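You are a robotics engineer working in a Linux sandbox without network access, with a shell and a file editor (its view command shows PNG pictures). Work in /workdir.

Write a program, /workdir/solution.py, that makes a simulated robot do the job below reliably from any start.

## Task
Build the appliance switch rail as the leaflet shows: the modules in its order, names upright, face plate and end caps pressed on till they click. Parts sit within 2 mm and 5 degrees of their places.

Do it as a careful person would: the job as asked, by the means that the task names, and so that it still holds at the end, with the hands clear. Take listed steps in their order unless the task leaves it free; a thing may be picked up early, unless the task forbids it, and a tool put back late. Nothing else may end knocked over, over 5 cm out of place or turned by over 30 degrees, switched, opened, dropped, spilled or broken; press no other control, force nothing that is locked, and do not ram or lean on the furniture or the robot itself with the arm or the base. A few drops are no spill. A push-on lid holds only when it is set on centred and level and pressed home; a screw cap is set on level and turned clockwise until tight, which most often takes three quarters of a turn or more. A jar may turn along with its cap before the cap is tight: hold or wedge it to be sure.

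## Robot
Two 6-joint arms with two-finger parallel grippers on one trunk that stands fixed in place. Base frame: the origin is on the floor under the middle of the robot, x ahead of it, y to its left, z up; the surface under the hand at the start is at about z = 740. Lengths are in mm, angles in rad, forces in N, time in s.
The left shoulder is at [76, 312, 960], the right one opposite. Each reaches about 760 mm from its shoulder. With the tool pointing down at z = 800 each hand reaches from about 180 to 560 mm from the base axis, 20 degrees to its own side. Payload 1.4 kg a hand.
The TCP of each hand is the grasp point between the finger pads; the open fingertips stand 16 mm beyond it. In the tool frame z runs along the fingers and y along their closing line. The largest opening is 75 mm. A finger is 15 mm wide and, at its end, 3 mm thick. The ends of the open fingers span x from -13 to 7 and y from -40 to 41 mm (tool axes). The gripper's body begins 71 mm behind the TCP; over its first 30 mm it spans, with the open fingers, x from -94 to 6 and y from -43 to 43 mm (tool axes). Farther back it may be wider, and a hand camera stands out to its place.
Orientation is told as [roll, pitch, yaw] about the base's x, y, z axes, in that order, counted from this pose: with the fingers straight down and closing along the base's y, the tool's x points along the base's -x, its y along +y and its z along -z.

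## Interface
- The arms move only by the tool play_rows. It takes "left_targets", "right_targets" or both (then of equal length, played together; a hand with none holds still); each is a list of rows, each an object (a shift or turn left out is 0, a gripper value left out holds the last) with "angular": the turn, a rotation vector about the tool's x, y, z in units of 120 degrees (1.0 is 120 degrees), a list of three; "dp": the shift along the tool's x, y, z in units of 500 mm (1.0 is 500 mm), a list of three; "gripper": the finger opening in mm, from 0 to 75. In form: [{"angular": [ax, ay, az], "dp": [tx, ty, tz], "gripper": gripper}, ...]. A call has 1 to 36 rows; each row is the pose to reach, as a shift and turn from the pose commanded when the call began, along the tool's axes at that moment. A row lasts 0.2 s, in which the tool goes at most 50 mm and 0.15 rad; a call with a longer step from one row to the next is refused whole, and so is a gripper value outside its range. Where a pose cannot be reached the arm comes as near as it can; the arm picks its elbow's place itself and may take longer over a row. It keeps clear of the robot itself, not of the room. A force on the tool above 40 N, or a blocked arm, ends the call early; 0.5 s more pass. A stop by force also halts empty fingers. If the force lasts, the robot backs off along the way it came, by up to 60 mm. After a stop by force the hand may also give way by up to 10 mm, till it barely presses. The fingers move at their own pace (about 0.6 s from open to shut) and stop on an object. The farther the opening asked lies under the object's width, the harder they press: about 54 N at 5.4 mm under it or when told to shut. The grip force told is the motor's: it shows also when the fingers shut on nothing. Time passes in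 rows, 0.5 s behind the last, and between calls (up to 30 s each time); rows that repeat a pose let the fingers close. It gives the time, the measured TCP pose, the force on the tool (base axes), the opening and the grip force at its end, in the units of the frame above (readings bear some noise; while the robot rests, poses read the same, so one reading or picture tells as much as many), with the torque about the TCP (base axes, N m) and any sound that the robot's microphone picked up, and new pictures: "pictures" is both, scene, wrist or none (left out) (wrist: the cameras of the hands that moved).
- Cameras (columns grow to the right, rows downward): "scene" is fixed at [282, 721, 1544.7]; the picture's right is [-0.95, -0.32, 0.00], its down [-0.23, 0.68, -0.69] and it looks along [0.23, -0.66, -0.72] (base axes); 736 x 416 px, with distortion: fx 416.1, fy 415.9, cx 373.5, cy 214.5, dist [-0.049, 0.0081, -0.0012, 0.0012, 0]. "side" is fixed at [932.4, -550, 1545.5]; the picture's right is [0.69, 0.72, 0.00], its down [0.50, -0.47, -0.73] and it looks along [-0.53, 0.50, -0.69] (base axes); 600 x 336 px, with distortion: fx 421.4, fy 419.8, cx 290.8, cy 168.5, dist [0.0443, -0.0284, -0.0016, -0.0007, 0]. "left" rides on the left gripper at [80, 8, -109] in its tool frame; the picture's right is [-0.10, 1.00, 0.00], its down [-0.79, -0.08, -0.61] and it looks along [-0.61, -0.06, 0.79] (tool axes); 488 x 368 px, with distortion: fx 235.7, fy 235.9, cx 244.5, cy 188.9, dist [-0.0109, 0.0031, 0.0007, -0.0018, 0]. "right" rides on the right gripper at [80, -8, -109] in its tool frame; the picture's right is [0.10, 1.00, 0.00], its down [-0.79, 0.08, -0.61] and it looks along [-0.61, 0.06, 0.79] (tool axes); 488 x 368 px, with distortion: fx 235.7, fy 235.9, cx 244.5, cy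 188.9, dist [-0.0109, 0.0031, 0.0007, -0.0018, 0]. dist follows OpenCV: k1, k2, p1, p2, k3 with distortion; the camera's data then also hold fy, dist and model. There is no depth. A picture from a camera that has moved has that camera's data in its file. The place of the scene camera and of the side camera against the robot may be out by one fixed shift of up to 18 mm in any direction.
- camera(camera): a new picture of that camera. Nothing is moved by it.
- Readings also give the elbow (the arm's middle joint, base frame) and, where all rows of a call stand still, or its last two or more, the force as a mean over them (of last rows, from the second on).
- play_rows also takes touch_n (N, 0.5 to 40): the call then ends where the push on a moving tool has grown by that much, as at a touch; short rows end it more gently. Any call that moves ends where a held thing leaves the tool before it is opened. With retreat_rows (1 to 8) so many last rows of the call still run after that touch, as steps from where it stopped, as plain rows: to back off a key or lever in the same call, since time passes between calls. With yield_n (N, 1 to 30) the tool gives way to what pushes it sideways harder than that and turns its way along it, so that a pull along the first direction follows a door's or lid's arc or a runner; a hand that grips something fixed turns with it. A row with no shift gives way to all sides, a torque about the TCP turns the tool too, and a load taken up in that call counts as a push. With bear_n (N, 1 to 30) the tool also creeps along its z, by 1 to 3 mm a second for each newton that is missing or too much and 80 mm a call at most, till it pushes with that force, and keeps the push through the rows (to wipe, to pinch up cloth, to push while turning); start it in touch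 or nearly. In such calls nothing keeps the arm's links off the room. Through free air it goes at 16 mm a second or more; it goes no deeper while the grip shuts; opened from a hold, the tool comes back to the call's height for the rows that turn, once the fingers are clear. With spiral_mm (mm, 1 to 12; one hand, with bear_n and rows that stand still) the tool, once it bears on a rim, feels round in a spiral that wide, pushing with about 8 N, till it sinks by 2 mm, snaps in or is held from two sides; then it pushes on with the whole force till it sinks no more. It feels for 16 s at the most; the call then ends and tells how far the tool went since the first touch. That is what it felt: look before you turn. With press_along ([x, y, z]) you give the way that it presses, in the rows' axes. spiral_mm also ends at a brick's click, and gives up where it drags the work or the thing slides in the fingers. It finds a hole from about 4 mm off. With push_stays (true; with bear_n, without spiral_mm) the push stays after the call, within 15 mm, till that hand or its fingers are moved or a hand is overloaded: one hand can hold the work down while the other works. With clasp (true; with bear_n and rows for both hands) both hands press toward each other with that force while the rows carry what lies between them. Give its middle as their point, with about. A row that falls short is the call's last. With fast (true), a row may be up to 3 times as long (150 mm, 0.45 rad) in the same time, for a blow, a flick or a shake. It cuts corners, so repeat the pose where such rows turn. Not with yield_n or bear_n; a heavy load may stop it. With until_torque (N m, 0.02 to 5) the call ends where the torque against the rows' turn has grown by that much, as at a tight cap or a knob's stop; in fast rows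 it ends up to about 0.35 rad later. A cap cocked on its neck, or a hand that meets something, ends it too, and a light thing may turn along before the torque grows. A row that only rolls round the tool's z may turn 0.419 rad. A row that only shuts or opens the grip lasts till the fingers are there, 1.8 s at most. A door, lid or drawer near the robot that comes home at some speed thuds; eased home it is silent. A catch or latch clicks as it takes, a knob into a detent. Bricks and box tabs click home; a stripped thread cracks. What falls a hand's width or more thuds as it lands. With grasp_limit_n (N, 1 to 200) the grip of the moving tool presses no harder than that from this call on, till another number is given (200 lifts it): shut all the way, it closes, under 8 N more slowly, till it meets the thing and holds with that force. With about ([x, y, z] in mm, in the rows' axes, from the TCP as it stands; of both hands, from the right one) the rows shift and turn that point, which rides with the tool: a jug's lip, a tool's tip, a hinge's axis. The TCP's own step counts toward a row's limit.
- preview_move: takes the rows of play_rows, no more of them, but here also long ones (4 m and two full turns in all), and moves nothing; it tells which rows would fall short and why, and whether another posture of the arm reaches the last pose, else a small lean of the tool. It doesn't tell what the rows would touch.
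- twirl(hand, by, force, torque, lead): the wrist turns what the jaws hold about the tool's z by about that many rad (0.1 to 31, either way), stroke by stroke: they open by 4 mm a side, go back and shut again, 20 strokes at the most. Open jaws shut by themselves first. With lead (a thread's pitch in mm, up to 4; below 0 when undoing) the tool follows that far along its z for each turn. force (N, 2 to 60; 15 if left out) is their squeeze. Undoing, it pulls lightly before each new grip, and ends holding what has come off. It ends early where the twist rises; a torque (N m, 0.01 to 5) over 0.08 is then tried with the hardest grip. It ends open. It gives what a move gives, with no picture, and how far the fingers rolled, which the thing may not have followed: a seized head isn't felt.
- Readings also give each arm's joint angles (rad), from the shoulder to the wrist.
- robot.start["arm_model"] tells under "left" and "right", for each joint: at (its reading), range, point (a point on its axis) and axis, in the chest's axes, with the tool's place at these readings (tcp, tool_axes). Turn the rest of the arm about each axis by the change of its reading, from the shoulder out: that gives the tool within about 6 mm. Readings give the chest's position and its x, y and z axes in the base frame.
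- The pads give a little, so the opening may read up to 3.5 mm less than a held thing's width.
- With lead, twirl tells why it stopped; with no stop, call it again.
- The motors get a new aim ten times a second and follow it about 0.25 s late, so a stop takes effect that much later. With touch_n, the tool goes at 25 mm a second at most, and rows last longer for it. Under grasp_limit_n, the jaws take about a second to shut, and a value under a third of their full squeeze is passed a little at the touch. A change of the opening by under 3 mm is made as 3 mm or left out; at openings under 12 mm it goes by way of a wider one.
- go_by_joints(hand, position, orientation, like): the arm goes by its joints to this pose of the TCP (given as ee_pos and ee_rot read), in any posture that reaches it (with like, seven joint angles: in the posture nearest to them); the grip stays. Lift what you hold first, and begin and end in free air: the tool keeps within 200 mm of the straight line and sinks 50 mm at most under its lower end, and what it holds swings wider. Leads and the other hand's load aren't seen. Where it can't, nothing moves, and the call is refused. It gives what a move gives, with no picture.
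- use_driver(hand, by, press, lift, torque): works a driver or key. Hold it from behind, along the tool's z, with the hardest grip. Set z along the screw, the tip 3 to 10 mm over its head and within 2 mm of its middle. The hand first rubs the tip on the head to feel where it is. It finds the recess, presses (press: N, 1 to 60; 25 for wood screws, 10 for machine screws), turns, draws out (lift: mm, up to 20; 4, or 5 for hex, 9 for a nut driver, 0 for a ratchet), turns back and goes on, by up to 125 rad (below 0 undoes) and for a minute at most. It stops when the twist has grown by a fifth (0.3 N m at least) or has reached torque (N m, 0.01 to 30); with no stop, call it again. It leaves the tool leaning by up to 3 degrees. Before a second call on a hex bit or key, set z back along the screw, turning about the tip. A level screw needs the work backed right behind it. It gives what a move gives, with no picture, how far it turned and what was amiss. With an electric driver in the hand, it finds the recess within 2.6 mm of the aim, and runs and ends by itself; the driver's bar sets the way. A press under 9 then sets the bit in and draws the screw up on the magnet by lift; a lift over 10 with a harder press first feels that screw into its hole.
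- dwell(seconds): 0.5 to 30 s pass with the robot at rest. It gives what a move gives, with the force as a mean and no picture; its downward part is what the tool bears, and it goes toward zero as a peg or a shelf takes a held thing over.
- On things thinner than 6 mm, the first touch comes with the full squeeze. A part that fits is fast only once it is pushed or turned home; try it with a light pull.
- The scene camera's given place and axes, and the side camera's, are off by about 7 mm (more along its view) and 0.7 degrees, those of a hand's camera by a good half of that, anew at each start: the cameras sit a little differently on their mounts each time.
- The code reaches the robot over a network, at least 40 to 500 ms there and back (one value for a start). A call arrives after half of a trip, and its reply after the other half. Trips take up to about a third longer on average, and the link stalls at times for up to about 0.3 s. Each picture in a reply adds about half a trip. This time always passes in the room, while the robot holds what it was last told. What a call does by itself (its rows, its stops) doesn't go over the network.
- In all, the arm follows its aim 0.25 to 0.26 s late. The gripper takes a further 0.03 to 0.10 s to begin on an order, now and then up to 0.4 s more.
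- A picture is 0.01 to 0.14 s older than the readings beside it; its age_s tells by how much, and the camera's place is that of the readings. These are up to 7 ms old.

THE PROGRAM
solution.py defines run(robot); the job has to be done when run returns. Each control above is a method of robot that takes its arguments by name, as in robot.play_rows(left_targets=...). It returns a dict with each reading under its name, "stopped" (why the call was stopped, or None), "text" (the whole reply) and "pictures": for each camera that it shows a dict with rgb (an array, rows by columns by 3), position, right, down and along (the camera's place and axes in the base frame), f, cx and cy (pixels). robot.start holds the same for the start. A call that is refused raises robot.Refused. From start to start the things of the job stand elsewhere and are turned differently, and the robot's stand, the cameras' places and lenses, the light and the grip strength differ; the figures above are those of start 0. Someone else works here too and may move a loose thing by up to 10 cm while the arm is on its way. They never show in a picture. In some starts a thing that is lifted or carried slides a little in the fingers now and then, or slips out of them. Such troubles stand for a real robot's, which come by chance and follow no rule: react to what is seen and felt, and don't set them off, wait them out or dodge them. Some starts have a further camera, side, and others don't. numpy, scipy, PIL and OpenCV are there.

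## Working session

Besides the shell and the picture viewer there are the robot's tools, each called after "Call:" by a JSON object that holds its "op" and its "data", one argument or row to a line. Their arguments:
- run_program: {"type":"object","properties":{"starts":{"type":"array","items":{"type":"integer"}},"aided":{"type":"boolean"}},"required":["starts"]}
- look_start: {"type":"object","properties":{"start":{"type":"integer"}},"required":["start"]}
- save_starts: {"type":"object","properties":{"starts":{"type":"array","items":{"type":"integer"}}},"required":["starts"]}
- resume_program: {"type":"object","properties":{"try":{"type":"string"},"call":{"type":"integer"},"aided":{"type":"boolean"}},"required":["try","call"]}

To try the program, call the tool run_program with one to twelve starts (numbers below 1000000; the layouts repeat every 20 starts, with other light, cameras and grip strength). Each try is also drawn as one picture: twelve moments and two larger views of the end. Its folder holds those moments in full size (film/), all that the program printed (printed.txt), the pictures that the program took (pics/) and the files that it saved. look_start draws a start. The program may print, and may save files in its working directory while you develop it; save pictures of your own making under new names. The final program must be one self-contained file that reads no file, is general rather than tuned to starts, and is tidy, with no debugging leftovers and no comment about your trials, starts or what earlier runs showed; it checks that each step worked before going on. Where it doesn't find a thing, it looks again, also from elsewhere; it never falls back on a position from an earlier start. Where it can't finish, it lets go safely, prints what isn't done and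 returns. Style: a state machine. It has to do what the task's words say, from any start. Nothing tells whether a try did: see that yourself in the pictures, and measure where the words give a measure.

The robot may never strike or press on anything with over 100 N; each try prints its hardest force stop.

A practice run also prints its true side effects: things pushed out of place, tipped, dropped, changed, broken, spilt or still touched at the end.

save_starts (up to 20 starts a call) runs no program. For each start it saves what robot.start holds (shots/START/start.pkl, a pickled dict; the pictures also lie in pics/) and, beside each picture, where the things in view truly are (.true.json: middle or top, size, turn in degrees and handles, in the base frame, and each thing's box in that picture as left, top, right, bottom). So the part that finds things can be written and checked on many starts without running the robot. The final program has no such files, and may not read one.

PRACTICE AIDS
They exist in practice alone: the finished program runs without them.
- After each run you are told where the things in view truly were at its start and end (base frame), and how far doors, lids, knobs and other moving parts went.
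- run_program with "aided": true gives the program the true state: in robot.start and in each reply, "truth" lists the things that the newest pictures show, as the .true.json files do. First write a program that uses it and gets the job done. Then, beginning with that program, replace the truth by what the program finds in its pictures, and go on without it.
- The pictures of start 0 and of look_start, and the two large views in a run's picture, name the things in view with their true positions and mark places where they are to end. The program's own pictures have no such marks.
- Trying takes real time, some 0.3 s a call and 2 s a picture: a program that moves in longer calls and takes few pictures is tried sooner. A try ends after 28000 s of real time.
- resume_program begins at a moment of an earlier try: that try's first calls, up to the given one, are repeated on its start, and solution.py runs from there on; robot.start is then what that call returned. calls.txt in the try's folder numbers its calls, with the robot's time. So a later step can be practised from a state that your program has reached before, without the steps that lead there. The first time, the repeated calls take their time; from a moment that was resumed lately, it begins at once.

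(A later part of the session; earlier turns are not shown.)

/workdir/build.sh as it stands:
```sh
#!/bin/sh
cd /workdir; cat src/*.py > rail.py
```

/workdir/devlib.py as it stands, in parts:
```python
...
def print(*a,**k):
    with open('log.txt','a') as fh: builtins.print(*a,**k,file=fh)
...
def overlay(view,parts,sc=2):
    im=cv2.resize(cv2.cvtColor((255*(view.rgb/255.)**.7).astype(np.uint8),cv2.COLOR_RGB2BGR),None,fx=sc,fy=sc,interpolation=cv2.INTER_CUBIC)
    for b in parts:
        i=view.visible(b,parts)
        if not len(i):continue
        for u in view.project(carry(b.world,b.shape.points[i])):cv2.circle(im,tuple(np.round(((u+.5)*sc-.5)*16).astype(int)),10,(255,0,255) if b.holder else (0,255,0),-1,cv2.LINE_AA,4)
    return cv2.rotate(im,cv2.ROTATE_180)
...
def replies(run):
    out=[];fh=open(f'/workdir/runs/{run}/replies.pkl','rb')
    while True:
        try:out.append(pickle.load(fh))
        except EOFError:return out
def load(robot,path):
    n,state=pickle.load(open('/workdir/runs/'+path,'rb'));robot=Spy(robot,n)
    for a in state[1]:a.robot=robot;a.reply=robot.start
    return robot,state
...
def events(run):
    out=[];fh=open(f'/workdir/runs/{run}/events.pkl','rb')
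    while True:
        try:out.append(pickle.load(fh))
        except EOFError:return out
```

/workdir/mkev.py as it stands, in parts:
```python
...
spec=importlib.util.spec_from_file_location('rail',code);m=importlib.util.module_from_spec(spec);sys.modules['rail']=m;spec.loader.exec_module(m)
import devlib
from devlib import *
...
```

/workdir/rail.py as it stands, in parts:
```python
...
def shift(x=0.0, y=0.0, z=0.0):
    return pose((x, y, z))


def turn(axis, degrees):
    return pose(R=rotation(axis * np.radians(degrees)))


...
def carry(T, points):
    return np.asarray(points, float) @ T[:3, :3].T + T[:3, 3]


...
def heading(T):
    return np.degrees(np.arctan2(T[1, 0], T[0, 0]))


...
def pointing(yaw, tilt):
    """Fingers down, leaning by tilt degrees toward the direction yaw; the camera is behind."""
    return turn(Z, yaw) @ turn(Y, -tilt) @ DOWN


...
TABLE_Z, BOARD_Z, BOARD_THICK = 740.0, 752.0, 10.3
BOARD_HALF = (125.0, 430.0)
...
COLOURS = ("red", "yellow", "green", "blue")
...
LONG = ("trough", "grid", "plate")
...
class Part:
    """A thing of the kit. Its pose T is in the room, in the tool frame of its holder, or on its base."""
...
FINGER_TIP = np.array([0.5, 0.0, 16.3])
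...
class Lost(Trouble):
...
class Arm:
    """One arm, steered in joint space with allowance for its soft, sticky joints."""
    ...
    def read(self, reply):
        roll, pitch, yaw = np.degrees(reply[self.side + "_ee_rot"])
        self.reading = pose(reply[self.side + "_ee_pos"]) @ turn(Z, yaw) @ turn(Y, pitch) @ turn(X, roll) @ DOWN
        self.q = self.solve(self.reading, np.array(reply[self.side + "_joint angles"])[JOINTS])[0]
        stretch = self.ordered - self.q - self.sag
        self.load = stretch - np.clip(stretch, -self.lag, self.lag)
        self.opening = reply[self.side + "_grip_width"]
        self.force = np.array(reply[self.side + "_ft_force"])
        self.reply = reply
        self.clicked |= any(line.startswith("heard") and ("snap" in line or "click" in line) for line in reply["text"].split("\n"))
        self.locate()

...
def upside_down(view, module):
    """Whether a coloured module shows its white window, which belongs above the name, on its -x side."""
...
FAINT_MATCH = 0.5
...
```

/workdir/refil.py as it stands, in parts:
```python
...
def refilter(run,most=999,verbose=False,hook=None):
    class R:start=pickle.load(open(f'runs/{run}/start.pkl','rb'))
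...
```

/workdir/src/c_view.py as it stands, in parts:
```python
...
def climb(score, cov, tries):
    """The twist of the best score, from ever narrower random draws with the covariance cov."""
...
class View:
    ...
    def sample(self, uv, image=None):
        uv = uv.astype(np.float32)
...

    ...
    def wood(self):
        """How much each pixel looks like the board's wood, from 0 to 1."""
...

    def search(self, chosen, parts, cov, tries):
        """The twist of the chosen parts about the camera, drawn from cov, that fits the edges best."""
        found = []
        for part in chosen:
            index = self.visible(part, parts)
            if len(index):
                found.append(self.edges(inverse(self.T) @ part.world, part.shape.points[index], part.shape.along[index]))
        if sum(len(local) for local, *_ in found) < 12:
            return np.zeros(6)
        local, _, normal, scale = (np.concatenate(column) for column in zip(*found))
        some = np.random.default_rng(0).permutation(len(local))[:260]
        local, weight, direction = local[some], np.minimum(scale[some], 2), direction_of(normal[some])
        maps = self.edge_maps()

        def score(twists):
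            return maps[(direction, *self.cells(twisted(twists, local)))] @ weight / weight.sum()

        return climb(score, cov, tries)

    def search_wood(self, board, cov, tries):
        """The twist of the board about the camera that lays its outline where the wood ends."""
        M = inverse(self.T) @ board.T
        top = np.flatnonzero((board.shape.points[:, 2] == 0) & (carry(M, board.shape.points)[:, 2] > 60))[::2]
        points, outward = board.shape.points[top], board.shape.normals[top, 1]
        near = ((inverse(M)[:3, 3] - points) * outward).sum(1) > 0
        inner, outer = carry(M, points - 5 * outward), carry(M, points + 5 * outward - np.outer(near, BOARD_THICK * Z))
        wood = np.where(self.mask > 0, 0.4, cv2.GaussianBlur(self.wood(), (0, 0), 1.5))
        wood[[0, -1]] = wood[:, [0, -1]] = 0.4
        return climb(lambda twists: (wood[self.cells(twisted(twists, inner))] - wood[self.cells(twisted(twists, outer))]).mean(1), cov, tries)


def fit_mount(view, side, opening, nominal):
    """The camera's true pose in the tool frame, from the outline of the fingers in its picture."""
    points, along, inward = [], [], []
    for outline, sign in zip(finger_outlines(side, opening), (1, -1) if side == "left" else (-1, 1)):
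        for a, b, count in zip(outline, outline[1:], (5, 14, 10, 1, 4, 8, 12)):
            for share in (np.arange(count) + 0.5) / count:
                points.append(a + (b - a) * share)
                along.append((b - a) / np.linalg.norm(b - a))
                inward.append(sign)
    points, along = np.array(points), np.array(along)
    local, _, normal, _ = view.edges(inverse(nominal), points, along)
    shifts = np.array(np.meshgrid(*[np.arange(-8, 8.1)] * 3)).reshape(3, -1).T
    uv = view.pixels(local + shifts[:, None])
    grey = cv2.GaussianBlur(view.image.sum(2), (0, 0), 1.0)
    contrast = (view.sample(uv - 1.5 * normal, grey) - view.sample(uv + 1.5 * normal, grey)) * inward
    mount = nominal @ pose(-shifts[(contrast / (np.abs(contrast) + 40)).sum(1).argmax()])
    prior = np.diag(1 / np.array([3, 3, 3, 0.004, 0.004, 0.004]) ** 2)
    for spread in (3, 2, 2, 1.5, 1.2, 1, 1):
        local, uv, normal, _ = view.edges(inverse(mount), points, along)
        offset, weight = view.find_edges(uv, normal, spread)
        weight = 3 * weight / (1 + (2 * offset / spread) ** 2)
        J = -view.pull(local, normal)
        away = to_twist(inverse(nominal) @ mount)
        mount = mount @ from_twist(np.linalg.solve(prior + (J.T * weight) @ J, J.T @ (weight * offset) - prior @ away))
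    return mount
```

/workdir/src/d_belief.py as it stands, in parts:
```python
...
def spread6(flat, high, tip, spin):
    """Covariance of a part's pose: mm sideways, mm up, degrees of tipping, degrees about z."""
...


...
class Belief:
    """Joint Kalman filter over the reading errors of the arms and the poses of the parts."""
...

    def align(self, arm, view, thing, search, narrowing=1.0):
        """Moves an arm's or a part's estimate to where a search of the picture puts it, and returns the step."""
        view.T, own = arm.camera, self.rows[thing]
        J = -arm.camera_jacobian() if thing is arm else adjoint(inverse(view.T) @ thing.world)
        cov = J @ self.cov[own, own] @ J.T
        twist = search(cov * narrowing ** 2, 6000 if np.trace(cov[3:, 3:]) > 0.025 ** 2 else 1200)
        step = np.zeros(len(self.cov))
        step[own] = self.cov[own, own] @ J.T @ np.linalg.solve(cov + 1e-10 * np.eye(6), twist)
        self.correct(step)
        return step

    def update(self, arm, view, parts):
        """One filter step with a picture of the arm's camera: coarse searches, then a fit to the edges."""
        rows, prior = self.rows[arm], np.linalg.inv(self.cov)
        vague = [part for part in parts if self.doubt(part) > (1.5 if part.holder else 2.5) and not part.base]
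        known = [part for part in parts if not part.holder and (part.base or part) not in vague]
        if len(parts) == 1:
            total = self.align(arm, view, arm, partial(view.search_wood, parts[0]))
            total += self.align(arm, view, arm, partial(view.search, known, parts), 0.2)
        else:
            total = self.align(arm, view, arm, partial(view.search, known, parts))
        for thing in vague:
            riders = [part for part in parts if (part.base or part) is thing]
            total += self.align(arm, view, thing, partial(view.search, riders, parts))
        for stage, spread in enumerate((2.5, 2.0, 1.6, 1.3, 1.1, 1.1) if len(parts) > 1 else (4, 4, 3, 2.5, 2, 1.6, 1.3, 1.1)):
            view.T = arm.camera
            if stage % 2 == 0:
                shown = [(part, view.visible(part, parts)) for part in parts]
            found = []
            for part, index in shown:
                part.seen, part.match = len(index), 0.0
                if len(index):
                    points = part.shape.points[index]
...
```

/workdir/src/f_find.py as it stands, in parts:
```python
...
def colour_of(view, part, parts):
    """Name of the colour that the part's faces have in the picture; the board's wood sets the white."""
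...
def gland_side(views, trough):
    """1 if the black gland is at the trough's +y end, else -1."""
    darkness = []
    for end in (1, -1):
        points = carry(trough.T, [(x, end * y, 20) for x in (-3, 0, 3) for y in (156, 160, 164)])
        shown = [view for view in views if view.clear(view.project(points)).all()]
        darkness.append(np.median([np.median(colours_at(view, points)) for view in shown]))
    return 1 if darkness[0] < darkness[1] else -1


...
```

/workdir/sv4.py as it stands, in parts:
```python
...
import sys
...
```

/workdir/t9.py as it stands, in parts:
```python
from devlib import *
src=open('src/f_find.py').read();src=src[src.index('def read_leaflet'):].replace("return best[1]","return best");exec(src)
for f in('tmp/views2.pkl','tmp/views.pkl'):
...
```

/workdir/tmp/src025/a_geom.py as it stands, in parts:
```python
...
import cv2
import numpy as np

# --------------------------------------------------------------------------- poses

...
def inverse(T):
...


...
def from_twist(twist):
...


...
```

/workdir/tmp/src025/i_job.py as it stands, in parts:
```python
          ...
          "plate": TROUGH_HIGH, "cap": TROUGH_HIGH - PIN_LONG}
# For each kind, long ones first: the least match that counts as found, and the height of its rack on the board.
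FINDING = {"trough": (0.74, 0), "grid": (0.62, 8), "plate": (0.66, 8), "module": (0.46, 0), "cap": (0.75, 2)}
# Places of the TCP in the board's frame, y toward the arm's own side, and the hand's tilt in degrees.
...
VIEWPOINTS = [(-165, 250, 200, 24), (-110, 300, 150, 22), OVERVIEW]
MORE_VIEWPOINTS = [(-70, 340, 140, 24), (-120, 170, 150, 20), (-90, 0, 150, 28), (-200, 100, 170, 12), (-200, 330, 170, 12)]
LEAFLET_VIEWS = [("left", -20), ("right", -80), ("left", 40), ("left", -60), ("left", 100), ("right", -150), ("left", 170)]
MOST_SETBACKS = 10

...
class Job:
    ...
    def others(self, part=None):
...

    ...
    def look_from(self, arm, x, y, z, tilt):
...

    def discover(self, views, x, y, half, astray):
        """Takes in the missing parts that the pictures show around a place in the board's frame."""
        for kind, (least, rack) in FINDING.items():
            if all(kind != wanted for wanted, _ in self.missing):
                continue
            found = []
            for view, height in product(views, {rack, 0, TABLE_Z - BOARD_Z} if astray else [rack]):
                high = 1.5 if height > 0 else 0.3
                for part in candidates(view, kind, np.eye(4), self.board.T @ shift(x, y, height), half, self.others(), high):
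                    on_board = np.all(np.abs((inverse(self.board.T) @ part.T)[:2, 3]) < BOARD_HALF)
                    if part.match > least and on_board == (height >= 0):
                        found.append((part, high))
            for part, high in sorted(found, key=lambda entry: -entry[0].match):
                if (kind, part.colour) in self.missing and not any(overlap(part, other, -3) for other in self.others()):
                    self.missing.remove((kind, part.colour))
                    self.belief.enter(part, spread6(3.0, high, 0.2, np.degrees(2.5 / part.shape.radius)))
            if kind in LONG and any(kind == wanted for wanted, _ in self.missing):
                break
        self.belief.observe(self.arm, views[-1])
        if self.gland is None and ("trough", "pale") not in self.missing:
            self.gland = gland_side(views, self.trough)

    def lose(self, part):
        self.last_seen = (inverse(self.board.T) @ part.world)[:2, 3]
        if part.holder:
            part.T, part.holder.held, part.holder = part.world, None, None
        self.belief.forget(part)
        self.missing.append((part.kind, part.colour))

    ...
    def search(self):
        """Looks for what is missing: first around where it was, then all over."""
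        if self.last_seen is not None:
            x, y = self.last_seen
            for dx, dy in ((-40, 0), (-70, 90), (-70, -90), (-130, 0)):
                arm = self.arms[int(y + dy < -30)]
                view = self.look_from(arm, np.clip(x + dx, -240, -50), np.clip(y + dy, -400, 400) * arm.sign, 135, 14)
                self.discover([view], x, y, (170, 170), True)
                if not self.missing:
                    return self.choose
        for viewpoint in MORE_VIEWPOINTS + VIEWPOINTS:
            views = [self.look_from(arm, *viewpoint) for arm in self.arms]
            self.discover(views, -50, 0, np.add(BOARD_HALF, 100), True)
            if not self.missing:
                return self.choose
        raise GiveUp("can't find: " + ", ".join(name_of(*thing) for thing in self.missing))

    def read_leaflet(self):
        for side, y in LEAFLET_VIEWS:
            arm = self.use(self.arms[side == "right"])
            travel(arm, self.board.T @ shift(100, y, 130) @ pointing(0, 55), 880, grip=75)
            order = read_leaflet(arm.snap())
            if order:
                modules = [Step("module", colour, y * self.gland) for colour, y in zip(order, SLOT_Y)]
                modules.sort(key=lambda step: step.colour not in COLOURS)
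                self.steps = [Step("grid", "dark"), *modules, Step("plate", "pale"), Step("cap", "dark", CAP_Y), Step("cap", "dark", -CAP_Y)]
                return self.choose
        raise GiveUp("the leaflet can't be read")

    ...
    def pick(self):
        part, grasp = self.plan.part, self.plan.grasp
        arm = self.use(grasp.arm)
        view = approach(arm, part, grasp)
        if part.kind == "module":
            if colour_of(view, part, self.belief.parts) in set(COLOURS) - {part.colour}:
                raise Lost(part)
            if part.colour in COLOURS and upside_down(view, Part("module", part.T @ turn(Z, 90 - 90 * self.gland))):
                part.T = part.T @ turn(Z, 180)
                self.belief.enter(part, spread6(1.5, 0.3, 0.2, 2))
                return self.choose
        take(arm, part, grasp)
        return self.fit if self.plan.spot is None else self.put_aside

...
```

```bash
cd /workdir && python - <<'EOF'
def sub(p,a,b):
    s=open(p).read();assert s.count(a)==1,(p,a,s.count(a));open(p,'w').write(s.replace(a,b))
p='src/c_view.py';s=open(p).read()
i=s.index('    def search_wood(');j=s.index('def fit_mount(')
s=s[:i]+'''    def search_wood(self, board, cov):
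        """The twist of the board about the camera that lets it cover most of the wood and least of all else."""
        uv = np.argwhere(self.mask[::4, ::4] == 0)[:, ::-1] * 4
        worth = self.sample(uv[None], cv2.GaussianBlur(self.wood(), (0, 0), 2.0))[0] - 0.3
        rays = np.c_[(uv - self.centre) / self.focal, np.ones(len(uv))]
        M, root = inverse(self.T) @ board.T, np.linalg.cholesky(cov + 1e-10 * np.eye(6))

        def cost(draw, softness):
            camera = inverse(from_twist(root @ draw) @ M)
            eye, way = camera[:3, 3], rays @ camera[:3, :3].T
            slope = way[:, :2] / np.maximum(-way[:, 2:], 1e-3)
            top, bottom = ((BOARD_HALF - np.abs(eye[:2] + slope * (eye[2] + depth))).min(1) for depth in (0, BOARD_THICK))
            return draw @ draw - np.tanh(np.maximum(top, bottom) / softness) @ worth

        best = np.zeros(6)
        for softness in (15, 3):
            best = minimize(cost, best, (softness,), "L-BFGS-B", options={"maxiter": 30}).x
        return root @ best


'''+s[j:]
open(p,'w').write(s)
sub(p,'def search(self, chosen, parts, cov, tries):','def search(self, chosen, parts, cov, tries=None):')
sub(p,'''        return climb(score, cov, tries)
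''','''        return climb(score, cov, tries or (6000 if np.trace(cov[3:, 3:]) > 0.025 ** 2 else 1200))
''')
sub('src/a_geom.py','import numpy as np\n','import numpy as np\nfrom scipy.optimize import minimize\n')
p='src/d_belief.py'
sub(p,'def align(self, arm, view, thing, search, narrowing=1.0):','def align(self, arm, view, thing, search):')
sub(p,'twist = search(cov * narrowing ** 2, 6000 if np.trace(cov[3:, 3:]) > 0.025 ** 2 else 1200)','twist = search(cov)')
sub(p,'''        if len(parts) == 1:
            total = self.align(arm, view, arm, partial(view.search_wood, parts[0]))
            total += self.align(arm, view, arm, partial(view.search, known, parts), 0.2)
        else:
            total = self.align(arm, view, arm, partial(view.search, known, parts))
''','''        total = self.align(arm, view, arm, partial(view.search, known, parts) if len(parts) > 1 else partial(view.search_wood, *parts))
''')
sub(p,'''enumerate((2.5, 2.0, 1.6, 1.3, 1.1, 1.1) if len(parts) > 1 else (4, 4, 3, 2.5, 2, 1.6, 1.3, 1.1)):''','''enumerate((2.5, 2.0, 1.6, 1.3, 1.1, 1.1)):''')
EOF
./build.sh; export OMP_NUM_THREADS=1 OPENBLAS_NUM_THREADS=1; R=($(cat tmp/rl.txt)); (python sv4.py 1 ${R[@]:0:21} > tmp/a.txt 2>&1 &) ; python sv4.py 1 ${R[@]:21} > tmp/b.txt 2>&1; sleep 10; cat tmp/a.txt tmp/b.txt | sed 's/max dev.*score min//; s/max.*//' | paste - - -
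```

```text
019_start100  [95. 97. 91. 93. 92. 94.] 	019_start101  [98. 98. 95. 95. 99. 96.] 	019_start102  [95. 99. 96. 94. 99. 95.] 
019_start103  [96. 98. 95. 96. 99. 94.] 	019_start104  [97. 99. 96. 96. 98. 94.] 	019_start113  [96. 95. 93. 95. 95. 94.] 
023_start307  [98. 99. 95. 97. 97. 92.] 	023_start308  [98. 98. 94. 94. 98. 95.] 	023_start309  [95. 96. 95. 93. 93. 93.] 
023_start310  [97. 99. 95. 97. 97. 96.] 	023_start311  [98. 99. 97. 97. 97. 95.] 	023_start312  [96. 99. 96. 95. 99. 94.] 
023_start314  [96. 98. 95. 97. 99. 96.] 	023_start315  [99. 99. 97. 96. 99. 96.] 	023_start316  [96. 99. 94. 97. 98. 95.] 
023_start317  [95. 98. 96. 96. 98. 95.] 	023_start318  [95. 97. 95. 94. 98. 95.] 	023_start319  [98. 99. 95. 98. 98. 95.] 
024_start400  [97. 96. 99. 96. 96. 99.] 	024_start401  [96. 95. 97. 94. 96. 98.] 	024_start402  [96. 95. 97. 97. 94. 98.] 
024_start403  [98. 95. 98. 95. 94. 98.] 	024_start404  [97. 95. 99. 97. 97. 99.] 	024_start405  [99. 95. 97. 96. 94. 98.] 
024_start406  [97. 94. 99. 97. 95. 98.] 	024_start407  [97. 95. 99. 94. 94. 96.] 	024_start408  [98. 94. 97. 95. 95. 98.] 
024_start409  [97. 94. 98. 96. 96. 97.] 	024_start410  [67. 87. 94. 97. 94. 96.] 	024_start411  [ 96.  93.  98.  98.  96. 100.] 
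025_start412  [95. 94. 99. 98. 93. 97.] 	025_start413  [75. 95. 99. 95. 94. 95.] 	025_start414  [97. 95. 98. 95. 95. 98.] 
025_start415  [68. 93. 95. 93. 93. 93.] 	025_start416  [90. 91. 96. 98. 95. 98.] 	025_start417  [96. 96. 99. 96. 94. 96.] 
025_start418  [95. 95. 97. 94. 94. 99.] 	025_start419  [99. 95. 97. 97. 96. 98.] 	025_start420  [96. 95. 99. 94. 94. 96.] 
025_start421  [97. 96. 99. 96. 95. 98.] 	025_start422  [96. 94. 99. 94. 94. 91.] 	025_start423  [96. 96. 98. 95. 94. 99.] 
```

```bash
cd /workdir && cat > wm.py <<'EOF'
from refil import *
import devlib
rows=[]
for run,k in [('025_start413',0),('025_start415',0),('024_start410',0)]:
    V=[]
    refilter(run,k+1,False,lambda n,job,v,parts:V.append((devlib.overlay(v,parts,2),v)));im,v=V[k]
    w=cv2.resize(cv2.rotate(np.repeat((v.wood()*255).astype(np.uint8)[...,None],3,2),cv2.ROTATE_180),None,fx=2,fy=2)
    rows.append(np.hstack([im,w[:,400:]])[330:700])
cv2.imwrite('tmp/wm.jpg',np.vstack(rows))
EOF
sed -i 's/^import devlib$/import types;devlib=types.SimpleNamespace();src=open("devlib.py").read();exec(src[src.index("def overlay"):src.index("def truth_world")]);devlib.overlay=overlay/' wm.py; python wm.py
```

```text
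(no output)
```

View /workdir/tmp/wm.jpg

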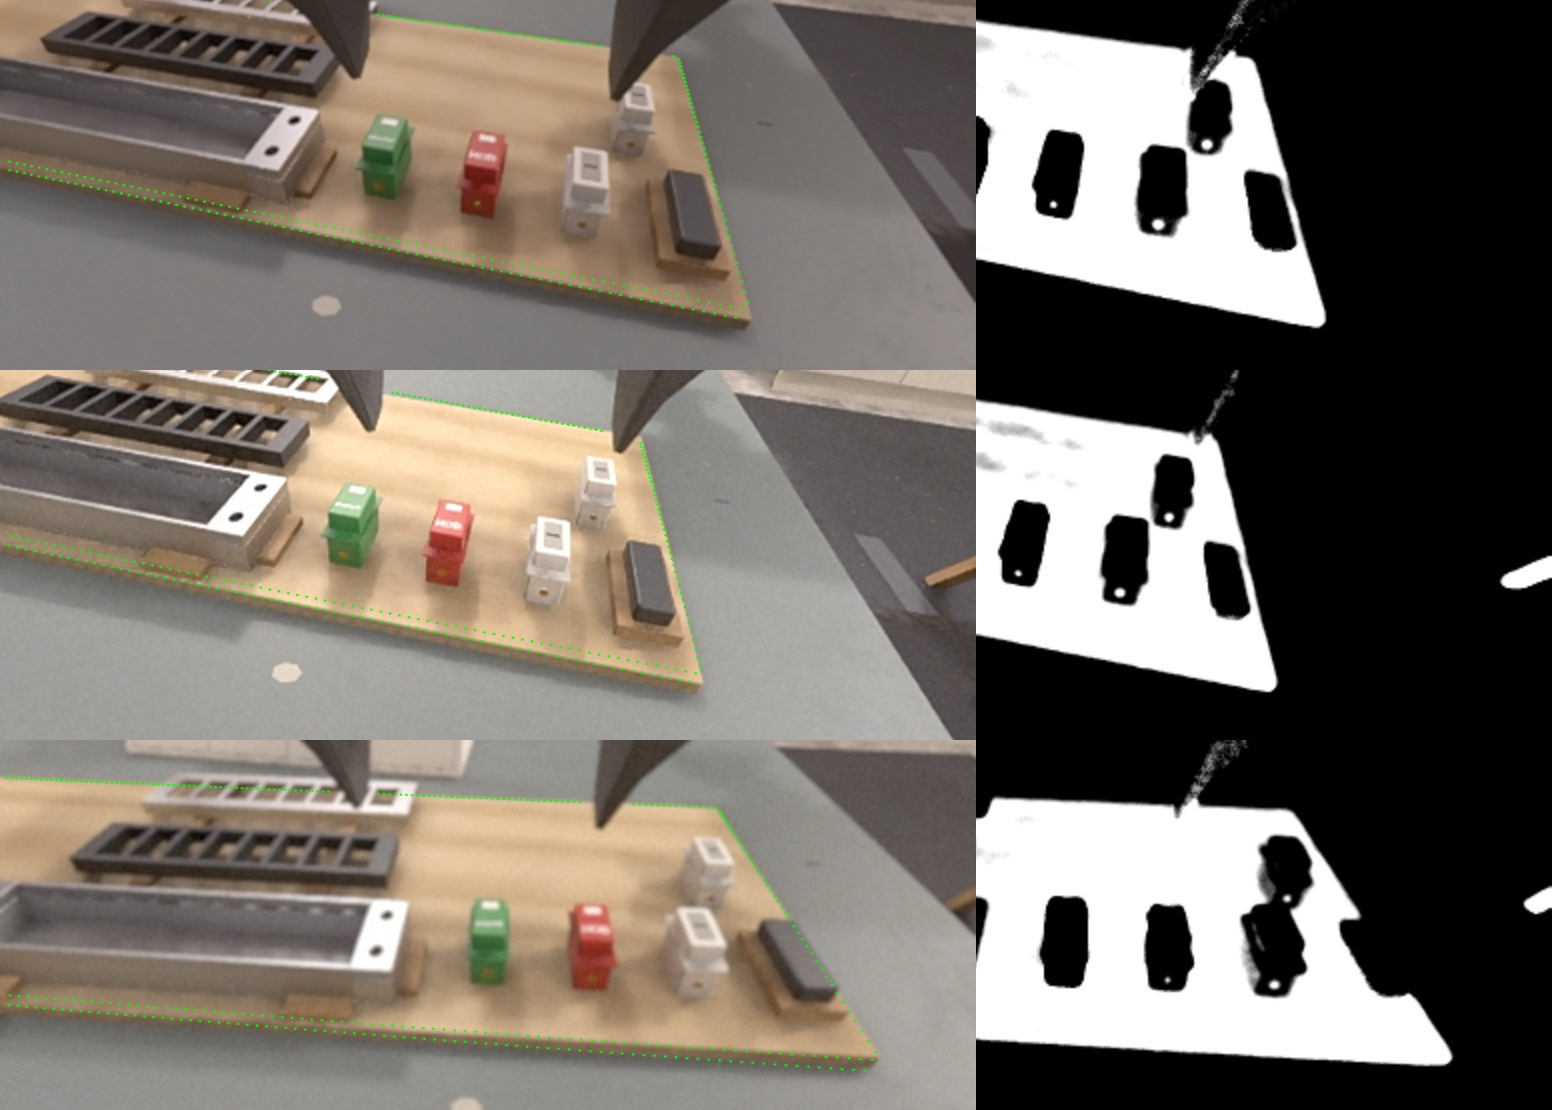

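```bash
cd /workdir && python - <<'EOF'
def sub(p,a,b):
    s=open(p).read();assert s.count(a)==1,(p,a,s.count(a));open(p,'w').write(s.replace(a,b))
p='src/d_belief.py'
sub(p,'''        total = self.align(arm, view, arm, partial(view.search, known, parts) if len(parts) > 1 else partial(view.search_wood, *parts))
''','''        if len(parts) == 1:
            total = self.align(arm, view, arm, partial(view.search_wood, *parts))
            total += self.align(arm, view, arm, lambda cov: view.search(known, parts, cov / 400, 4000))
        else:
            total = self.align(arm, view, arm, partial(view.search, known, parts))
''')
sub(p,'''enumerate((2.5, 2.0, 1.6, 1.3, 1.1, 1.1)):''','''enumerate((2.5, 2.0, 1.6, 1.3, 1.1, 1.1) if len(parts) > 1 else (1.6, 1.3, 1.1, 1.1)):''')
EOF
./build.sh; export OMP_NUM_THREADS=1 OPENBLAS_NUM_THREADS=1; R=($(cat tmp/rl.txt)); (python sv4.py 3 ${R[@]:0:21} > tmp/a.txt 2>&1 &) ; python sv4.py 3 ${R[@]:21} > tmp/b.txt 2>&1; sleep 20; cat tmp/a.txt tmp/b.txt | sed 's/max dev.*score min//; s/max.*//; s/^.*start//' | paste - - - -; grep -v "n>3 \[0 0 0 0 0 0\]" tmp/a.txt tmp/b.txt
```

```text
100  [95. 97. 91. 92. 92. 94.] 	101  [97. 99. 95. 95. 99. 96.] 	102  [95. 99. 96. 94. 98. 95.] 	103  [96. 98. 95. 96. 98. 94.] 
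104  [97. 99. 96. 96. 98. 93.] 	113  [96. 95. 92. 94. 95. 94.] 	307  [98. 99. 95. 97. 97. 92.] 	308  [98. 98. 93. 94. 98. 95.] 
309  [95. 96. 94. 93. 93. 93.] 	310  [97. 98. 95. 97. 96. 96.] 	311  [98. 99. 97. 97. 97. 95.] 	312  [96. 99. 96. 95. 99. 93.] 
314  [96. 99. 95. 97. 99. 96.] 	315  [99. 99. 96. 96. 99. 96.] 	316  [96. 98. 94. 96. 98. 94.] 	317  [93. 98. 96. 95. 98. 94.] 
318  [95. 97. 95. 94. 98. 94.] 	319  [98. 99. 95. 98. 98. 95.] 	400  [97. 95. 99. 96. 96. 99.] 	401  [96. 95. 97. 94. 95. 98.] 
402  [95. 94. 97. 97. 93. 98.] 	403  [98. 95. 98. 95. 93. 98.] 	404  [97. 95. 99. 97. 97. 99.] 	405  [98. 95. 96. 96. 94. 98.] 
406  [97. 94. 99. 97. 95. 98.] 	407  [97. 95. 99. 94. 94. 96.] 	408  [98. 94. 97. 95. 95. 98.] 	409  [96. 94. 98. 96. 96. 97.] 
410  [85. 92. 94. 97. 94. 95.] 	411  [96. 93. 98. 98. 96. 99.] 	412  [94. 93. 98. 98. 93. 96.] 	413  [96. 94. 98. 95. 94. 95.] 
414  [97. 95. 98. 95. 95. 98.] 	415  [98. 96. 98. 93. 92. 93.] 	416  [90. 90. 96. 98. 95. 97.] 	417  [96. 96. 98. 96. 94. 96.] 
418  [96. 95. 97. 94. 94. 99.] 	419  [99. 95. 97. 97. 95. 98.] 	420  [96. 95. 99. 94. 94. 96.] 	421  [97. 96. 99. 96. 95. 97.] 
422  [96. 94. 99. 94. 94. 91.] 	423  [95. 96. 98. 95. 94. 98.] 		
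```

```bash
cd /workdir && cat > ed.py <<'EOF'
def sub(p,a,b):
    p='/workdir/src/'+p;s=open(p).read();assert s.count(a)==1,(p,a,s.count(a));open(p,'w').write(s.replace(a,b))
EOF
python - <<'EOF'
from ed import sub
p='i_job.py'
sub(p,'''"module": (0.46, 0), "cap": (0.75, 2)}''','''"cap": (0.8, 2), "module": (0.46, 0)}''')
sub(p,'# For each kind, long ones first:','# For each kind, the plainest first:')
sub(p,'''LEAFLET_VIEWS = [("left", -20), ("right", -80), ("left", 40), ("left", -60), ("left", 100), ("right", -150), ("left", 170)]
''','''# The arm, its y in the board's frame, and the hand's yaw and tilt in degrees.
LEAFLET_VIEWS = [("left", -20, -14, 57), ("left", -20, -32, 62), ("left", 20, 8, 62), ("left", 0, -10, 52),
                 ("right", -80, 0, 58), ("right", -150, -10, 55), ("left", 130, 0, 55)]
''')
sub(p,'''        for side, y in LEAFLET_VIEWS:''','''        for side, y, yaw, tilt in LEAFLET_VIEWS:''')
sub(p,'''shift(100, y, 130) @ pointing(0, 55), 880''','''shift(100, y, 130) @ pointing(yaw, tilt), 880''')
sub(p,'''        for viewpoint in MORE_VIEWPOINTS + VIEWPOINTS:
            views = [self.look_from(arm, *viewpoint) for arm in self.arms]
            self.discover(views, -50, 0, np.add(BOARD_HALF, 100), True)
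            if not self.missing:
''','''        for viewpoint, arm in product(MORE_VIEWPOINTS + VIEWPOINTS, self.arms):
            view = self.look_from(arm, *viewpoint)
            for part in self.others():
                if self.mistaken(view, part):
                    self.lose(part)
            self.discover([view], -50, 0, np.add(BOARD_HALF, 100), True)
            if not self.missing:
''')
sub(p,'''    def lose(self, part):''','''    def mistaken(self, view, part):
        """Whether a picture shows that a small loose part isn't what or where it is thought to be."""
        if part.base or part.holder or part.kind in LONG or part.seen < 60:
            return False
        return part.match < FAINT_MATCH or colour_of(view, part, self.belief.parts) not in (None, part.colour)

    def lose(self, part):''')
sub(p,'''            self.gland = gland_side(views, self.trough)
''','''            self.gland = gland_side(views, self.trough)
            if self.gland is None:
                self.lose(self.trough)
''')
p='f_find.py'
sub(p,'''"""1 if the black gland is at the trough's +y end, else -1."""''','''"""1 if the black gland is at the trough's +y end, -1 if at the other, None if an end isn't in view."""''')
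sub(p,'''        darkness.append(''','''        if not shown:
            return None
        darkness.append(''')
EOF
./build.sh; cat > sv5.py <<'EOF'
"""offline survey: discover on the six recorded views"""
from refil import *
TRUE={'red':[(493,-225)],'pale':[(493,250),(493,380),(568,-325),(493,-290)],'blue':[(568,415)],'yellow':[(493,315)],'green':[(493,-160)],'cap':[(493,445),(493,-355)],'trough':[(484,45)],'grid':[(571,45)],'plate':[(656,45)]}
for run in sys.argv[1:]:
    V=[];J=[]
    refilter(run,6,False,lambda n,job,v,parts:(V.append(v),J.append(job)));job=J[0];t=time.process_time()
    ms={};en=Belief.enter
    def enter(s,p,c):ms[p]=p.match;en(s,p,c)
    Belief.enter=enter;job.discover(V,0,0,np.add(BOARD_HALF,10),False);Belief.enter=en
    bad=[]
    for p in job.others():
        L=inverse(job.board.T)@p.T;xy=L[:2,3]+(568,45);d=min(np.linalg.norm(xy-c) for c in TRUE[p.colour if p.kind=='module' else p.kind])
        if d>4.5 or abs(heading(L))>8:bad.append((p.name,xy.round(),round(heading(L))))
    print(run[9:],'missing',job.missing,'bad',bad,'gland',job.gland,'min',*['%s %.2f'%(k,min([m for p,m in ms.items() if p.kind==k],default=0)) for k in FINDING],'mistaken',[p.name for p in job.others() if job.mistaken(V[-1],p)],'cpu %.0f'%(time.process_time()-t),flush=True)
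EOF
export OMP_NUM_THREADS=1 OPENBLAS_NUM_THREADS=1; R=($(cat tmp/rl.txt)); (python sv5.py ${R[@]:0:21} > tmp/a.txt 2>&1 &) ; python sv5.py ${R[@]:21} > tmp/b.txt 2>&1; sleep 20; cat tmp/a.txt tmp/b.txt | sed 's/missing \[\] bad \[\] gland 1 min//; s/mistaken \[\]//; s/trough\|grid\|plate\|cap \|module //g' | paste - -
```

```text
100 missing [('module', 'pale')] bad [] gland 1 min  0.86  0.78  0.74 0.95 0.63 mistaken ['fuse'] cpu 8	101   0.92  0.88  0.80 0.95 0.64 mistaken ['fuse'] cpu 8
102   0.93  0.87  0.88 0.92 0.64 mistaken ['fuse'] cpu 8	103   0.91  0.91  0.84 0.96 0.64 mistaken ['fuse'] cpu 8
104   0.94  0.88  0.84 0.95 0.67 mistaken ['fuse'] cpu 8	113   0.89  0.82  0.80 0.89 0.54  cpu 7
307   0.92  0.88  0.83 0.91 0.71 mistaken ['fuse'] cpu 8	308   0.91  0.87  0.78 0.96 0.54 mistaken ['fuse'] cpu 8
309   0.89  0.67  0.75 0.94 0.50 mistaken ['fuse'] cpu 8	310   0.93  0.87  0.82 0.95 0.68 mistaken ['fuse'] cpu 7
311   0.94  0.91  0.91 0.94 0.71 mistaken ['fuse'] cpu 7	312   0.94  0.89  0.83 0.87 0.61  cpu 7
314   0.84  0.90  0.83 0.89 0.61  cpu 7	315   0.94  0.89  0.83 0.96 0.69 mistaken ['fuse'] cpu 7
316   0.91  0.83  0.82 0.95 0.53 mistaken ['fuse'] cpu 7	317   0.86  0.88  0.86 0.95 0.67  cpu 7
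318   0.79  0.82  0.80 0.92 0.58 mistaken ['fuse'] cpu 7	319   0.94  0.90  0.83 0.94 0.69 mistaken ['fuse'] cpu 7
400   0.91  0.88  0.83 0.91 0.72  cpu 7	401   0.91  0.85  0.79 0.94 0.61  cpu 7
402   0.88  0.83  0.83 0.94 0.56  cpu 8	403   0.78  0.81  0.78 0.90 0.59  cpu 9
404   0.94  0.92  0.86 0.92 0.64  cpu 8	405   0.92  0.85  0.83 0.92 0.68  cpu 8
406   0.92  0.88  0.87 0.93 0.65 mistaken ['fuse'] cpu 8	407   0.90  0.89  0.79 0.92 0.60  cpu 8
408   0.92  0.82  0.78 0.91 0.54 mistaken ['fuse'] cpu 7	409   0.92  0.92  0.83 0.95 0.47  cpu 7
410 missing [('module', 'pale')] bad [] gland 1 min  0.90  0.84  0.87 0.83 0.61  cpu 7	411   0.91  0.90  0.87 0.94 0.63  cpu 8
412   0.90  0.88  0.87 0.93 0.57  cpu 7	413   0.91  0.91  0.89 0.96 0.63  cpu 7
414   0.89  0.89  0.87 0.87 0.66 mistaken ['fuse'] cpu 7	415   0.86  0.87  0.87 0.88 0.67  cpu 7
416   0.94  0.89  0.87 0.80 0.50  cpu 7	417   0.91  0.90  0.84 0.90 0.69  cpu 7
418   0.88  0.91  0.82 0.95 0.56  cpu 7	419   0.91  0.85  0.76 0.94 0.56  cpu 8
420   0.88  0.84  0.85 0.96 0.66 mistaken ['fuse'] cpu 8	421   0.92  0.93  0.87 0.91 0.68  cpu 7
422   0.80  0.73  0.81 0.95 0.53  cpu 7	423   0.95  0.91  0.90 0.97 0.66  cpu 8
```

```bash
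cd /workdir && sed -i 's/"cap": (0.8, 2)/"cap": (0.76, 2)/' src/i_job.py && ./build.sh && cat > ms1.py <<'EOF'
from refil import *
out=[]
for run in sys.argv[2:]:
    def hook(n,job,v,parts):
        for p in parts:
            if p.kind in('module','cap') and not p.base and not p.holder and p.seen>30:out.append((run,n,p.kind,p.colour,p.seen,p.match,colour_of(v,p,parts),np.linalg.norm(v.T[:3,3]-p.T[:3,3])))
    refilter(run,40,False,hook)
pickle.dump(out,open(sys.argv[1],'wb'))
EOF
export OMP_NUM_THREADS=1 OPENBLAS_NUM_THREADS=1; (python ms1.py tmp/msA.pkl 024_start40{0,2,3,6,8,9} 024_start410 > tmp/a.txt 2>&1 &) ; python ms1.py tmp/msB.pkl 025_start41{3,4,5,7,8} 025_start42{0,2} > tmp/b.txt 2>&1; sleep 15; cat tmp/a.txt tmp/b.txt; python - <<'EOF'
import pickle,numpy as np,collections
o=pickle.load(open('/workdir/tmp/msA.pkl','rb'))+pickle.load(open('/workdir/tmp/msB.pkl','rb'))
for key in sorted({(x[2],x[3]) for x in o}):
  for lo,hi in((0,260),(260,350),(350,999)):
    L=[x for x in o if (x[2],x[3])==key and x[4]>60 and lo<x[7]<hi]
    if L:print(key,hi,len(L),np.round(np.percentile([x[5] for x in L],[0,2,10,50]),2),dict(collections.Counter(x[6] for x in L)))
EOF
```

```text
('cap', 'dark') 260 42 [0.58 0.66 0.7  0.75] {'dark': 42}
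('cap', 'dark') 350 28 [0.9  0.91 0.93 0.96] {None: 26, 'dark': 2}
('cap', 'dark') 999 1 [0.92 0.92 0.92 0.92] {'dark': 1}
('module', 'blue') 260 50 [0.81 0.81 0.91 0.96] {'blue': 50}
('module', 'blue') 350 1 [0.93 0.93 0.93 0.93] {'blue': 1}
('module', 'green') 260 62 [0.76 0.78 0.82 0.91] {'green': 61, 'brown': 1}
('module', 'green') 350 17 [0.86 0.86 0.88 0.93] {'green': 17}
('module', 'green') 999 45 [0.75 0.79 0.85 0.93] {'wood': 11, 'green': 33, 'brown': 1}
('module', 'pale') 260 102 [0.77 0.8  0.84 0.91] {'pale': 94, 'wood': 8}
('module', 'pale') 350 9 [0.83 0.84 0.85 0.89] {'pale': 7, None: 1, 'wood': 1}
('module', 'pale') 999 11 [0.63 0.66 0.79 0.86] {'wood': 6, 'pale': 5}
('module', 'red') 260 104 [0.23 0.75 0.83 0.9 ] {'red': 103, 'wood': 1}
('module', 'yellow') 260 25 [0.06 0.35 0.71 0.85] {'yellow': 24, 'wood': 1}
('module', 'yellow') 350 8 [0.73 0.73 0.73 0.85] {'yellow': 8}
```

```bash
cd /workdir && python - <<'EOF'
from ed import sub
p='i_job.py'
sub(p,'''    def mistaken(self, view, part):
        """Whether a picture shows that a small loose part isn't what or where it is thought to be."""
        if part.base or part.holder or part.kind in LONG or part.seen < 60:
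            return False
        return part.match < FAINT_MATCH or colour_of(view, part, self.belief.parts) not in (None, part.colour)
''','''    def mistaken(self, view, part):
        """Whether a picture shows that a small loose part isn't what or where it is thought to be."""
        if part.base or part.holder or part.kind in LONG or part.seen < 60:
            return False
        return part.match < FAINT_MATCH or colour_of(view, part, self.belief.parts) in set(COLOURS) - {part.colour}
''')
sub(p,'''        if part.kind == "module":
            if colour_of(view, part, self.belief.parts) in set(COLOURS) - {part.colour}:
                raise Lost(part)
            if part.colour in COLOURS and upside_down(view, Part("module", part.T @ turn(Z, 90 - 90 * self.gland))):
                part.T = part.T @ turn(Z, 180)
                self.belief.enter(part, spread6(1.5, 0.3, 0.2, 2))
                return self.choose
''','''        if self.mistaken(view, part):
            raise Lost(part)
        if part.colour in COLOURS and upside_down(view, Part("module", part.T @ turn(Z, 90 - 90 * self.gland))):
            part.T = part.T @ turn(Z, 180)
            self.belief.enter(part, spread6(1.5, 0.3, 0.2, 2))
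            return self.choose
''')
EOF
./build.sh; cat sl.py; python sl.py | cut -c1-260
```

```text
from devlib import *
import glob
for f in sorted(glob.glob('runs/*/replies.pkl')):
    run=f.split('/')[1]
    try:L=replies(run)
    except Exception as e:continue
    for i,(n,k,kw,r) in enumerate(L):
        if r.get('stopped') and 'left the tool' in str(r['stopped']):
            side='left' if 'left_targets' in kw else 'right'
            p=[x for x in L[:i] if side+'_ee_pos' in x[3]][-1][3]
            print(run,n,side,'from',p[side+'_ee_pos'],p['time_s'],p[side+'_grip_width'],'to',r[side+'_ee_pos'],r['time_s'],r[side+'_grip_width'],r[side+'_gripper_force'],len(kw[side+'_targets']));print('   ',[l for l in r['text'].split('\n') if not l.startswith(('left_','right_','chest'))])
023_start308 280 left from [388.0, 217.4, 756.8] 492.1 53.5 to [403.7, 184.1, 839.8] 493.7 0.0 35.5 12
    ['time_s: 493.7', "left joints allow a turn about the tool's z of: [0.698, -3.491]", 'stopped in row 5 (left hand): the held thing left the tool; the commanded pose is now the measured one']
023_start312 274 left from [387.9, 207.9, 766.6] 440.0 53.6 to [401.5, 181.5, 850.2] 441.4 0.0 43.1 12
    ['time_s: 441.4', "left joints allow a turn about the tool's z of: [0.873, -3.316]", 'stopped in row 4 (left hand): the held thing left the tool; the commanded pose is now the measured one']
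023_start315 44 left from [565.0, 37.3, 788.7] 67.6 59.9 to [516.8, 34.5, 840.6] 69.2 0.0 44.1 9
    ['time_s: 69.2', "left joints allow a turn about the tool's z of: [2.618, -1.396]", 'stopped in row 5 (left hand): the held thing left the tool; the commanded pose is now the measured one']
025_start415 24 left from [647.7, 139.5, 789.0] 44.2 42.7 to [377.5, 319.5, 796.6] 47.9 0.0 44.7 19
    ['time_s: 47.9', "left joints allow a turn about the tool's z of: [2.094, -2.094]", 'stopped in row 16 (left hand): the held thing left the tool; the commanded pose is now the measured one']
025_start417 32 left from [645.4, 146.1, 782.7] 50.5 42.5 to [647.6, 148.7, 851.1] 52.1 0.0 42.8 19
    ['time_s: 52.1', "left joints allow a turn about the tool's z of: [2.269, -1.745]", 'stopped in row 4 (left hand): the held thing left the tool; the commanded pose is now the measured one']
```

```bash
cd /workdir && cat > tk1.py <<'EOF'
from devlib import *
import collections
D=collections.defaultdict(list)
for run in open('tmp/rl.txt').read().split():
    for e in events(run):
        if e[0]=='enter' and e[1]=='take':
            _,who,uid,kind,colour,T,cov,st,grasp,fy=e
            D[kind,st[0]].append(np.r_[carry(inverse(T),FINGER_TIP)-grasp[1],st[4]])
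for k,v in sorted(D.items()):
    v=np.array(v);print(k,len(v),'z',np.percentile(v[:,2],[0,5,50,95,100]),'y',np.percentile(v[:,1],[0,5,50,95,100]),'open',np.percentile(v[:,3],[0,5,50,95,100]))
EOF
python tk1.py; grep -h -B4 "didn't close" runs/02[345]_*/log.txt | cut -c1-200 | head -30; cat runs/02[345]_*/printed.txt | grep -v "^The rail" | sed 's/[0-9.-]//g' | sort | uniq -c | sort -rn | head -20
```

```text
('cap', 'left') 41 z [-2.4 -1.3 -0.3  1.4  4.8] y [-2.  -1.1 -0.2  1.   2.1] open [52.8 52.8 52.9 53.1 53.1]
('cap', 'right') 29 z [-2.7 -2.2 -0.5  0.7  1.3] y [-1.9 -1.3 -0.   1.2  1.6] open [52.8 52.8 53.  53.1 53.3]
('grid', 'left') 42 z [-2.2 -1.6 -0.4  1.   1.3] y [-0. -0.  0.  0.  0.] open [59.7 59.8 60.  60.2 60.3]
('module', 'left') 212 z [-3.1 -2.  -0.3  1.6  6.3] y [-3.5 -1.8 -0.2  1.3  3.7] open [19.8 28.8 28.9 29.1 29.2]
('module', 'right') 169 z [-3.2 -2.  -0.7  1.5  3.7] y [-3.  -1.6 -0.2  1.1  2.8] open [19.8 28.8 28.9 29.1 29.2]
('plate', 'left') 85 z [-4.3 -2.3 -0.3  1.1  1.9] y [-1.9 -0.7  0.   1.4  2. ] open [42.4 42.5 53.4 53.6 53.8]
## pick call 176 t=None fuse
look 178 left corr [-1.7 -2.4 -0.2 -0.1  0.1  0.3] board:68/0.94 trough:188/0.90 grid:122/0.78 plate:648/0.91 blue:46/0.63 fuse:39/0.77 yellow:35/0.74 fuse:142/0.82 cpu 0.6
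look 180 left corr [ 0.7  0.6 -0.1 -0.1 -0.  -0. ] board:57/0.91 trough:89/0.88 grid:36/1.00 plate:524/0.85 fuse:134/0.76 cpu 0.1
## recover call 181 t=338.6 fuse
   TROUBLE the fingers didn't close on the fuse
--
## pick call 67 t=None red module
look 70 left corr [ 2.1 -1.   1.5 -0.5  1.1  0.1] board:60/0.88 trough:147/0.95 grid:173/1.00 green:116/0.95 red:141/0.92 cpu 0.2
look 72 left corr [ 0.5  0.4  0.1 -0.1  0.1 -0. ] board:36/0.94 trough:151/0.90 grid:128/0.98 green:75/0.72 red:132/0.85 cpu 0.1
## recover call 73 t=125.9 red module
   TROUBLE the fingers didn't close on the red module
--
## pick call 319 t=None end cap
look 322 right corr [-1.6 -0.3 -1.7  0.1 -0.2  0. ] board:151/1.00 cap:105/0.92 cpu 0.1
look 324 right corr [-0.1 -0.2  0.2  0.1 -0.   0. ] board:108/1.00 cap:105/0.98 cpu 0.1
## recover call 325 t=508.8 end cap
   TROUBLE the fingers didn't close on the end cap
--
look 76 left corr [-0.6  0.2 -0.6 -0.1  0.   0.1] board:39/0.97 trough:150/0.94 grid:151/0.99 green:85/0.92 red:136/0.93 cpu 0.1
look 78 left corr [ 0.1  0.   0.4 -0.1  0.  -0. ] board:37/0.92 trough:154/0.86 grid:132/0.97 green:48/0.90 red:131/0.86 cpu 0.7
look 80 left corr [ 0.2 -0.5  1.1  0.1  0.1  0. ] board:38/0.87 trough:150/0.81 grid:133/0.96 green:59/0.92 red:135/0.89 cpu 0.1
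## recover call 81 t=150.1 red module
   TROUBLE the fingers didn't close on the red module
--
look 94 left corr [-1.4 -0.1 -1.2  0.1 -0.4 -0. ] board:149/1.00 plate:349/0.82 blue:142/0.99 fuse:158/0.87 yellow:21/1.00 cap:120/0.75 cpu 0.3
look 96 left corr [-0.6  1.  -0.1 -0.1  0.1  0. ] board:135/0.99 plate:234/0.64 blue:141/0.96 fuse:115/0.87 cap:120/0.75 cpu 0.3
look 98 left corr [-0.3  0.2 -0.1  0.   0.   0.1] board:134/1.00 plate:233/0.67 blue:141/0.90 fuse:114/0.86 cap:120/0.73 cpu 0.1
## recover call 99 t=215.2 blue module
   TROUBLE the fingers didn't close on the blue module
     13 Setback: the end cap didn't go in
     12 Traceback (most recent call last):
     12 IndexError: list index out of range
     12   File "solutionpy", line , in run
     12   File "<frozen runpy>", line , in _run_module_as_main
     12   File "<frozen runpy>", line , in _run_code
     12   File "/workdir/railpy", line , in run
     12   File "/workdir/railpy", line , in check
     12   File "/workdir/railpy", line , in attach
     12   File "/workdir/devlibpy", line , in jobrun
     12   File "/workdir/devlibpy", line , in enter
     12   File "/workdir/devlibpy", line , in dev_run
     12   File "/workdir/devlibpy", line , in check
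     12     ~~~~~~~~~~~~~~~~~~^^^^^^^^^^^^^^^^^^^^^^^^^^^^^^^^^^^^^^^^^^^^
     12     ~~~~~~~~~~^^^^^^^^^^^^^^^^^^^^^^^^^^^^^^^^^^^^^^^^^^^^^^^^^^^^^^^^^^^^^^^^^^^^
     12     ~~~~~~~^^
     12     state = state()
     12     selfenter(part, spread(, , , npdegrees( / partshaperadius)))
     12     selfbeliefattach(part, selftrough, selfstepspop()place)
```

```bash
cd /workdir && cat runs/02[345]_*/printed.txt | grep "^Setback\|^Giving" | sed 's/[0-9.-]//g' | sort | uniq -c | sort -rn | cut -c1-170; cat > tk2.py <<'EOF'
from refil import *
import subprocess,re,glob
from rail import *
for f in sorted(glob.glob('runs/02[345]_*/log.txt')):
    L=open(f).read().split('\n');run=f.split('/')[1]
    for i,l in enumerate(L):
        if "didn't close" in l:
            n=int(L[i-1].split()[3]);got={}
            def hook(k,job,v,parts):
                if k==n-1:
                    a=job.arm;p=min([p for p in parts if p.kind in('module','cap') and not p.base],key=lambda p:np.linalg.norm(p.T[:3,3]-a.tool[:3,3]))
                    print(run,n,p.name,'tip in part',carry(inverse(p.T)@a.tool,FINGER_TIP),'part z',(inverse(job.board.T)@p.T)[2,3].round(1),end=' ');raise KeyError
            sv=(rail.home_in,rail.back_off,Arm.grip)
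            try:refilter(run,999,False,hook)
            except KeyError:pass
            fh=open(f'runs/{run}/replies.pkl','rb');R={}
            while n not in R:x=pickle.load(fh);R[x[0]]=x
            s='left' if 'left_targets' in R[n][2] else 'right'
            print('open',R[n][3][s+'_grip_width'],'moved',np.subtract(R[n][3][s+'_ee_pos'],R[n-2][3][s+'_ee_pos']),'F',R[n-2][3][s+'_ft_force'],R[n][3][s+'_ft_force'],flush=True)
EOF
python tk2.py
```

```text
     13 Setback: the end cap didn't go in
      5 Setback: the red module isn't where it was
      5 Setback: the red module didn't go in
      5 Setback: the left arm was stopped: stopped in row  (left hand): the held thing left the tool; the commanded pose is now the measured one
      5 Setback: the fuse isn't where it was
      4 Setback: the grid didn't go in
      4 Setback: the fuse didn't go in
      2 Setback: the fingers didn't close on the red module
      1 Setback: the yellow module isn't where it was
      1 Setback: the right hand doesn't get into place with the fuse
      1 Setback: the left hand doesn't get into place with the face plate
      1 Setback: the green module isn't where it was
      1 Setback: the fingers didn't close on the fuse
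      1 Setback: the fingers didn't close on the end cap
      1 Setback: the fingers didn't close on the blue module
      1 Setback: the face plate didn't go in
      1 Setback: the blue module isn't where it was
      1 Setback: the blue module didn't go in
      1 Giving up: can't find: end cap
023_start309 181 fuse tip in part [-1.5  0.2 34. ] part z 0.1 open 40.7 moved [-1.8  0.6 -6.2] F [-1.4, 0.0, 1.4] [-2.7, 0.2, 0.7]
023_start314 73 red module tip in part [ 1.3  1.3 33.8] part z -11.5 open 40.6 moved [ 0.  -0.8 -2.2] F [-0.6, 0.6, 0.8] [1.4, -2.3, 3.1]
open 59.5 moved [ 0.  -0.9 -0.9] F [-0.2, 0.6, 0.8] [-0.3, 0.2, 1.7]
025_start412 81 red module tip in part [ 0.2  1.5 31. ] part z -11.8 open 35.8 moved [ 1.  -2.6  3.1] F [-0.4, -0.4, 0.3] [0.3, -1.0, -0.6]
025_start419 99 blue module tip in part [-0.3 -0.1 34.2] part z 0.3 open 40.7 moved [-1.   0.1 -2.7] F [-3.4, -0.5, 0.5] [-3.3, -0.5, 0.1]
```

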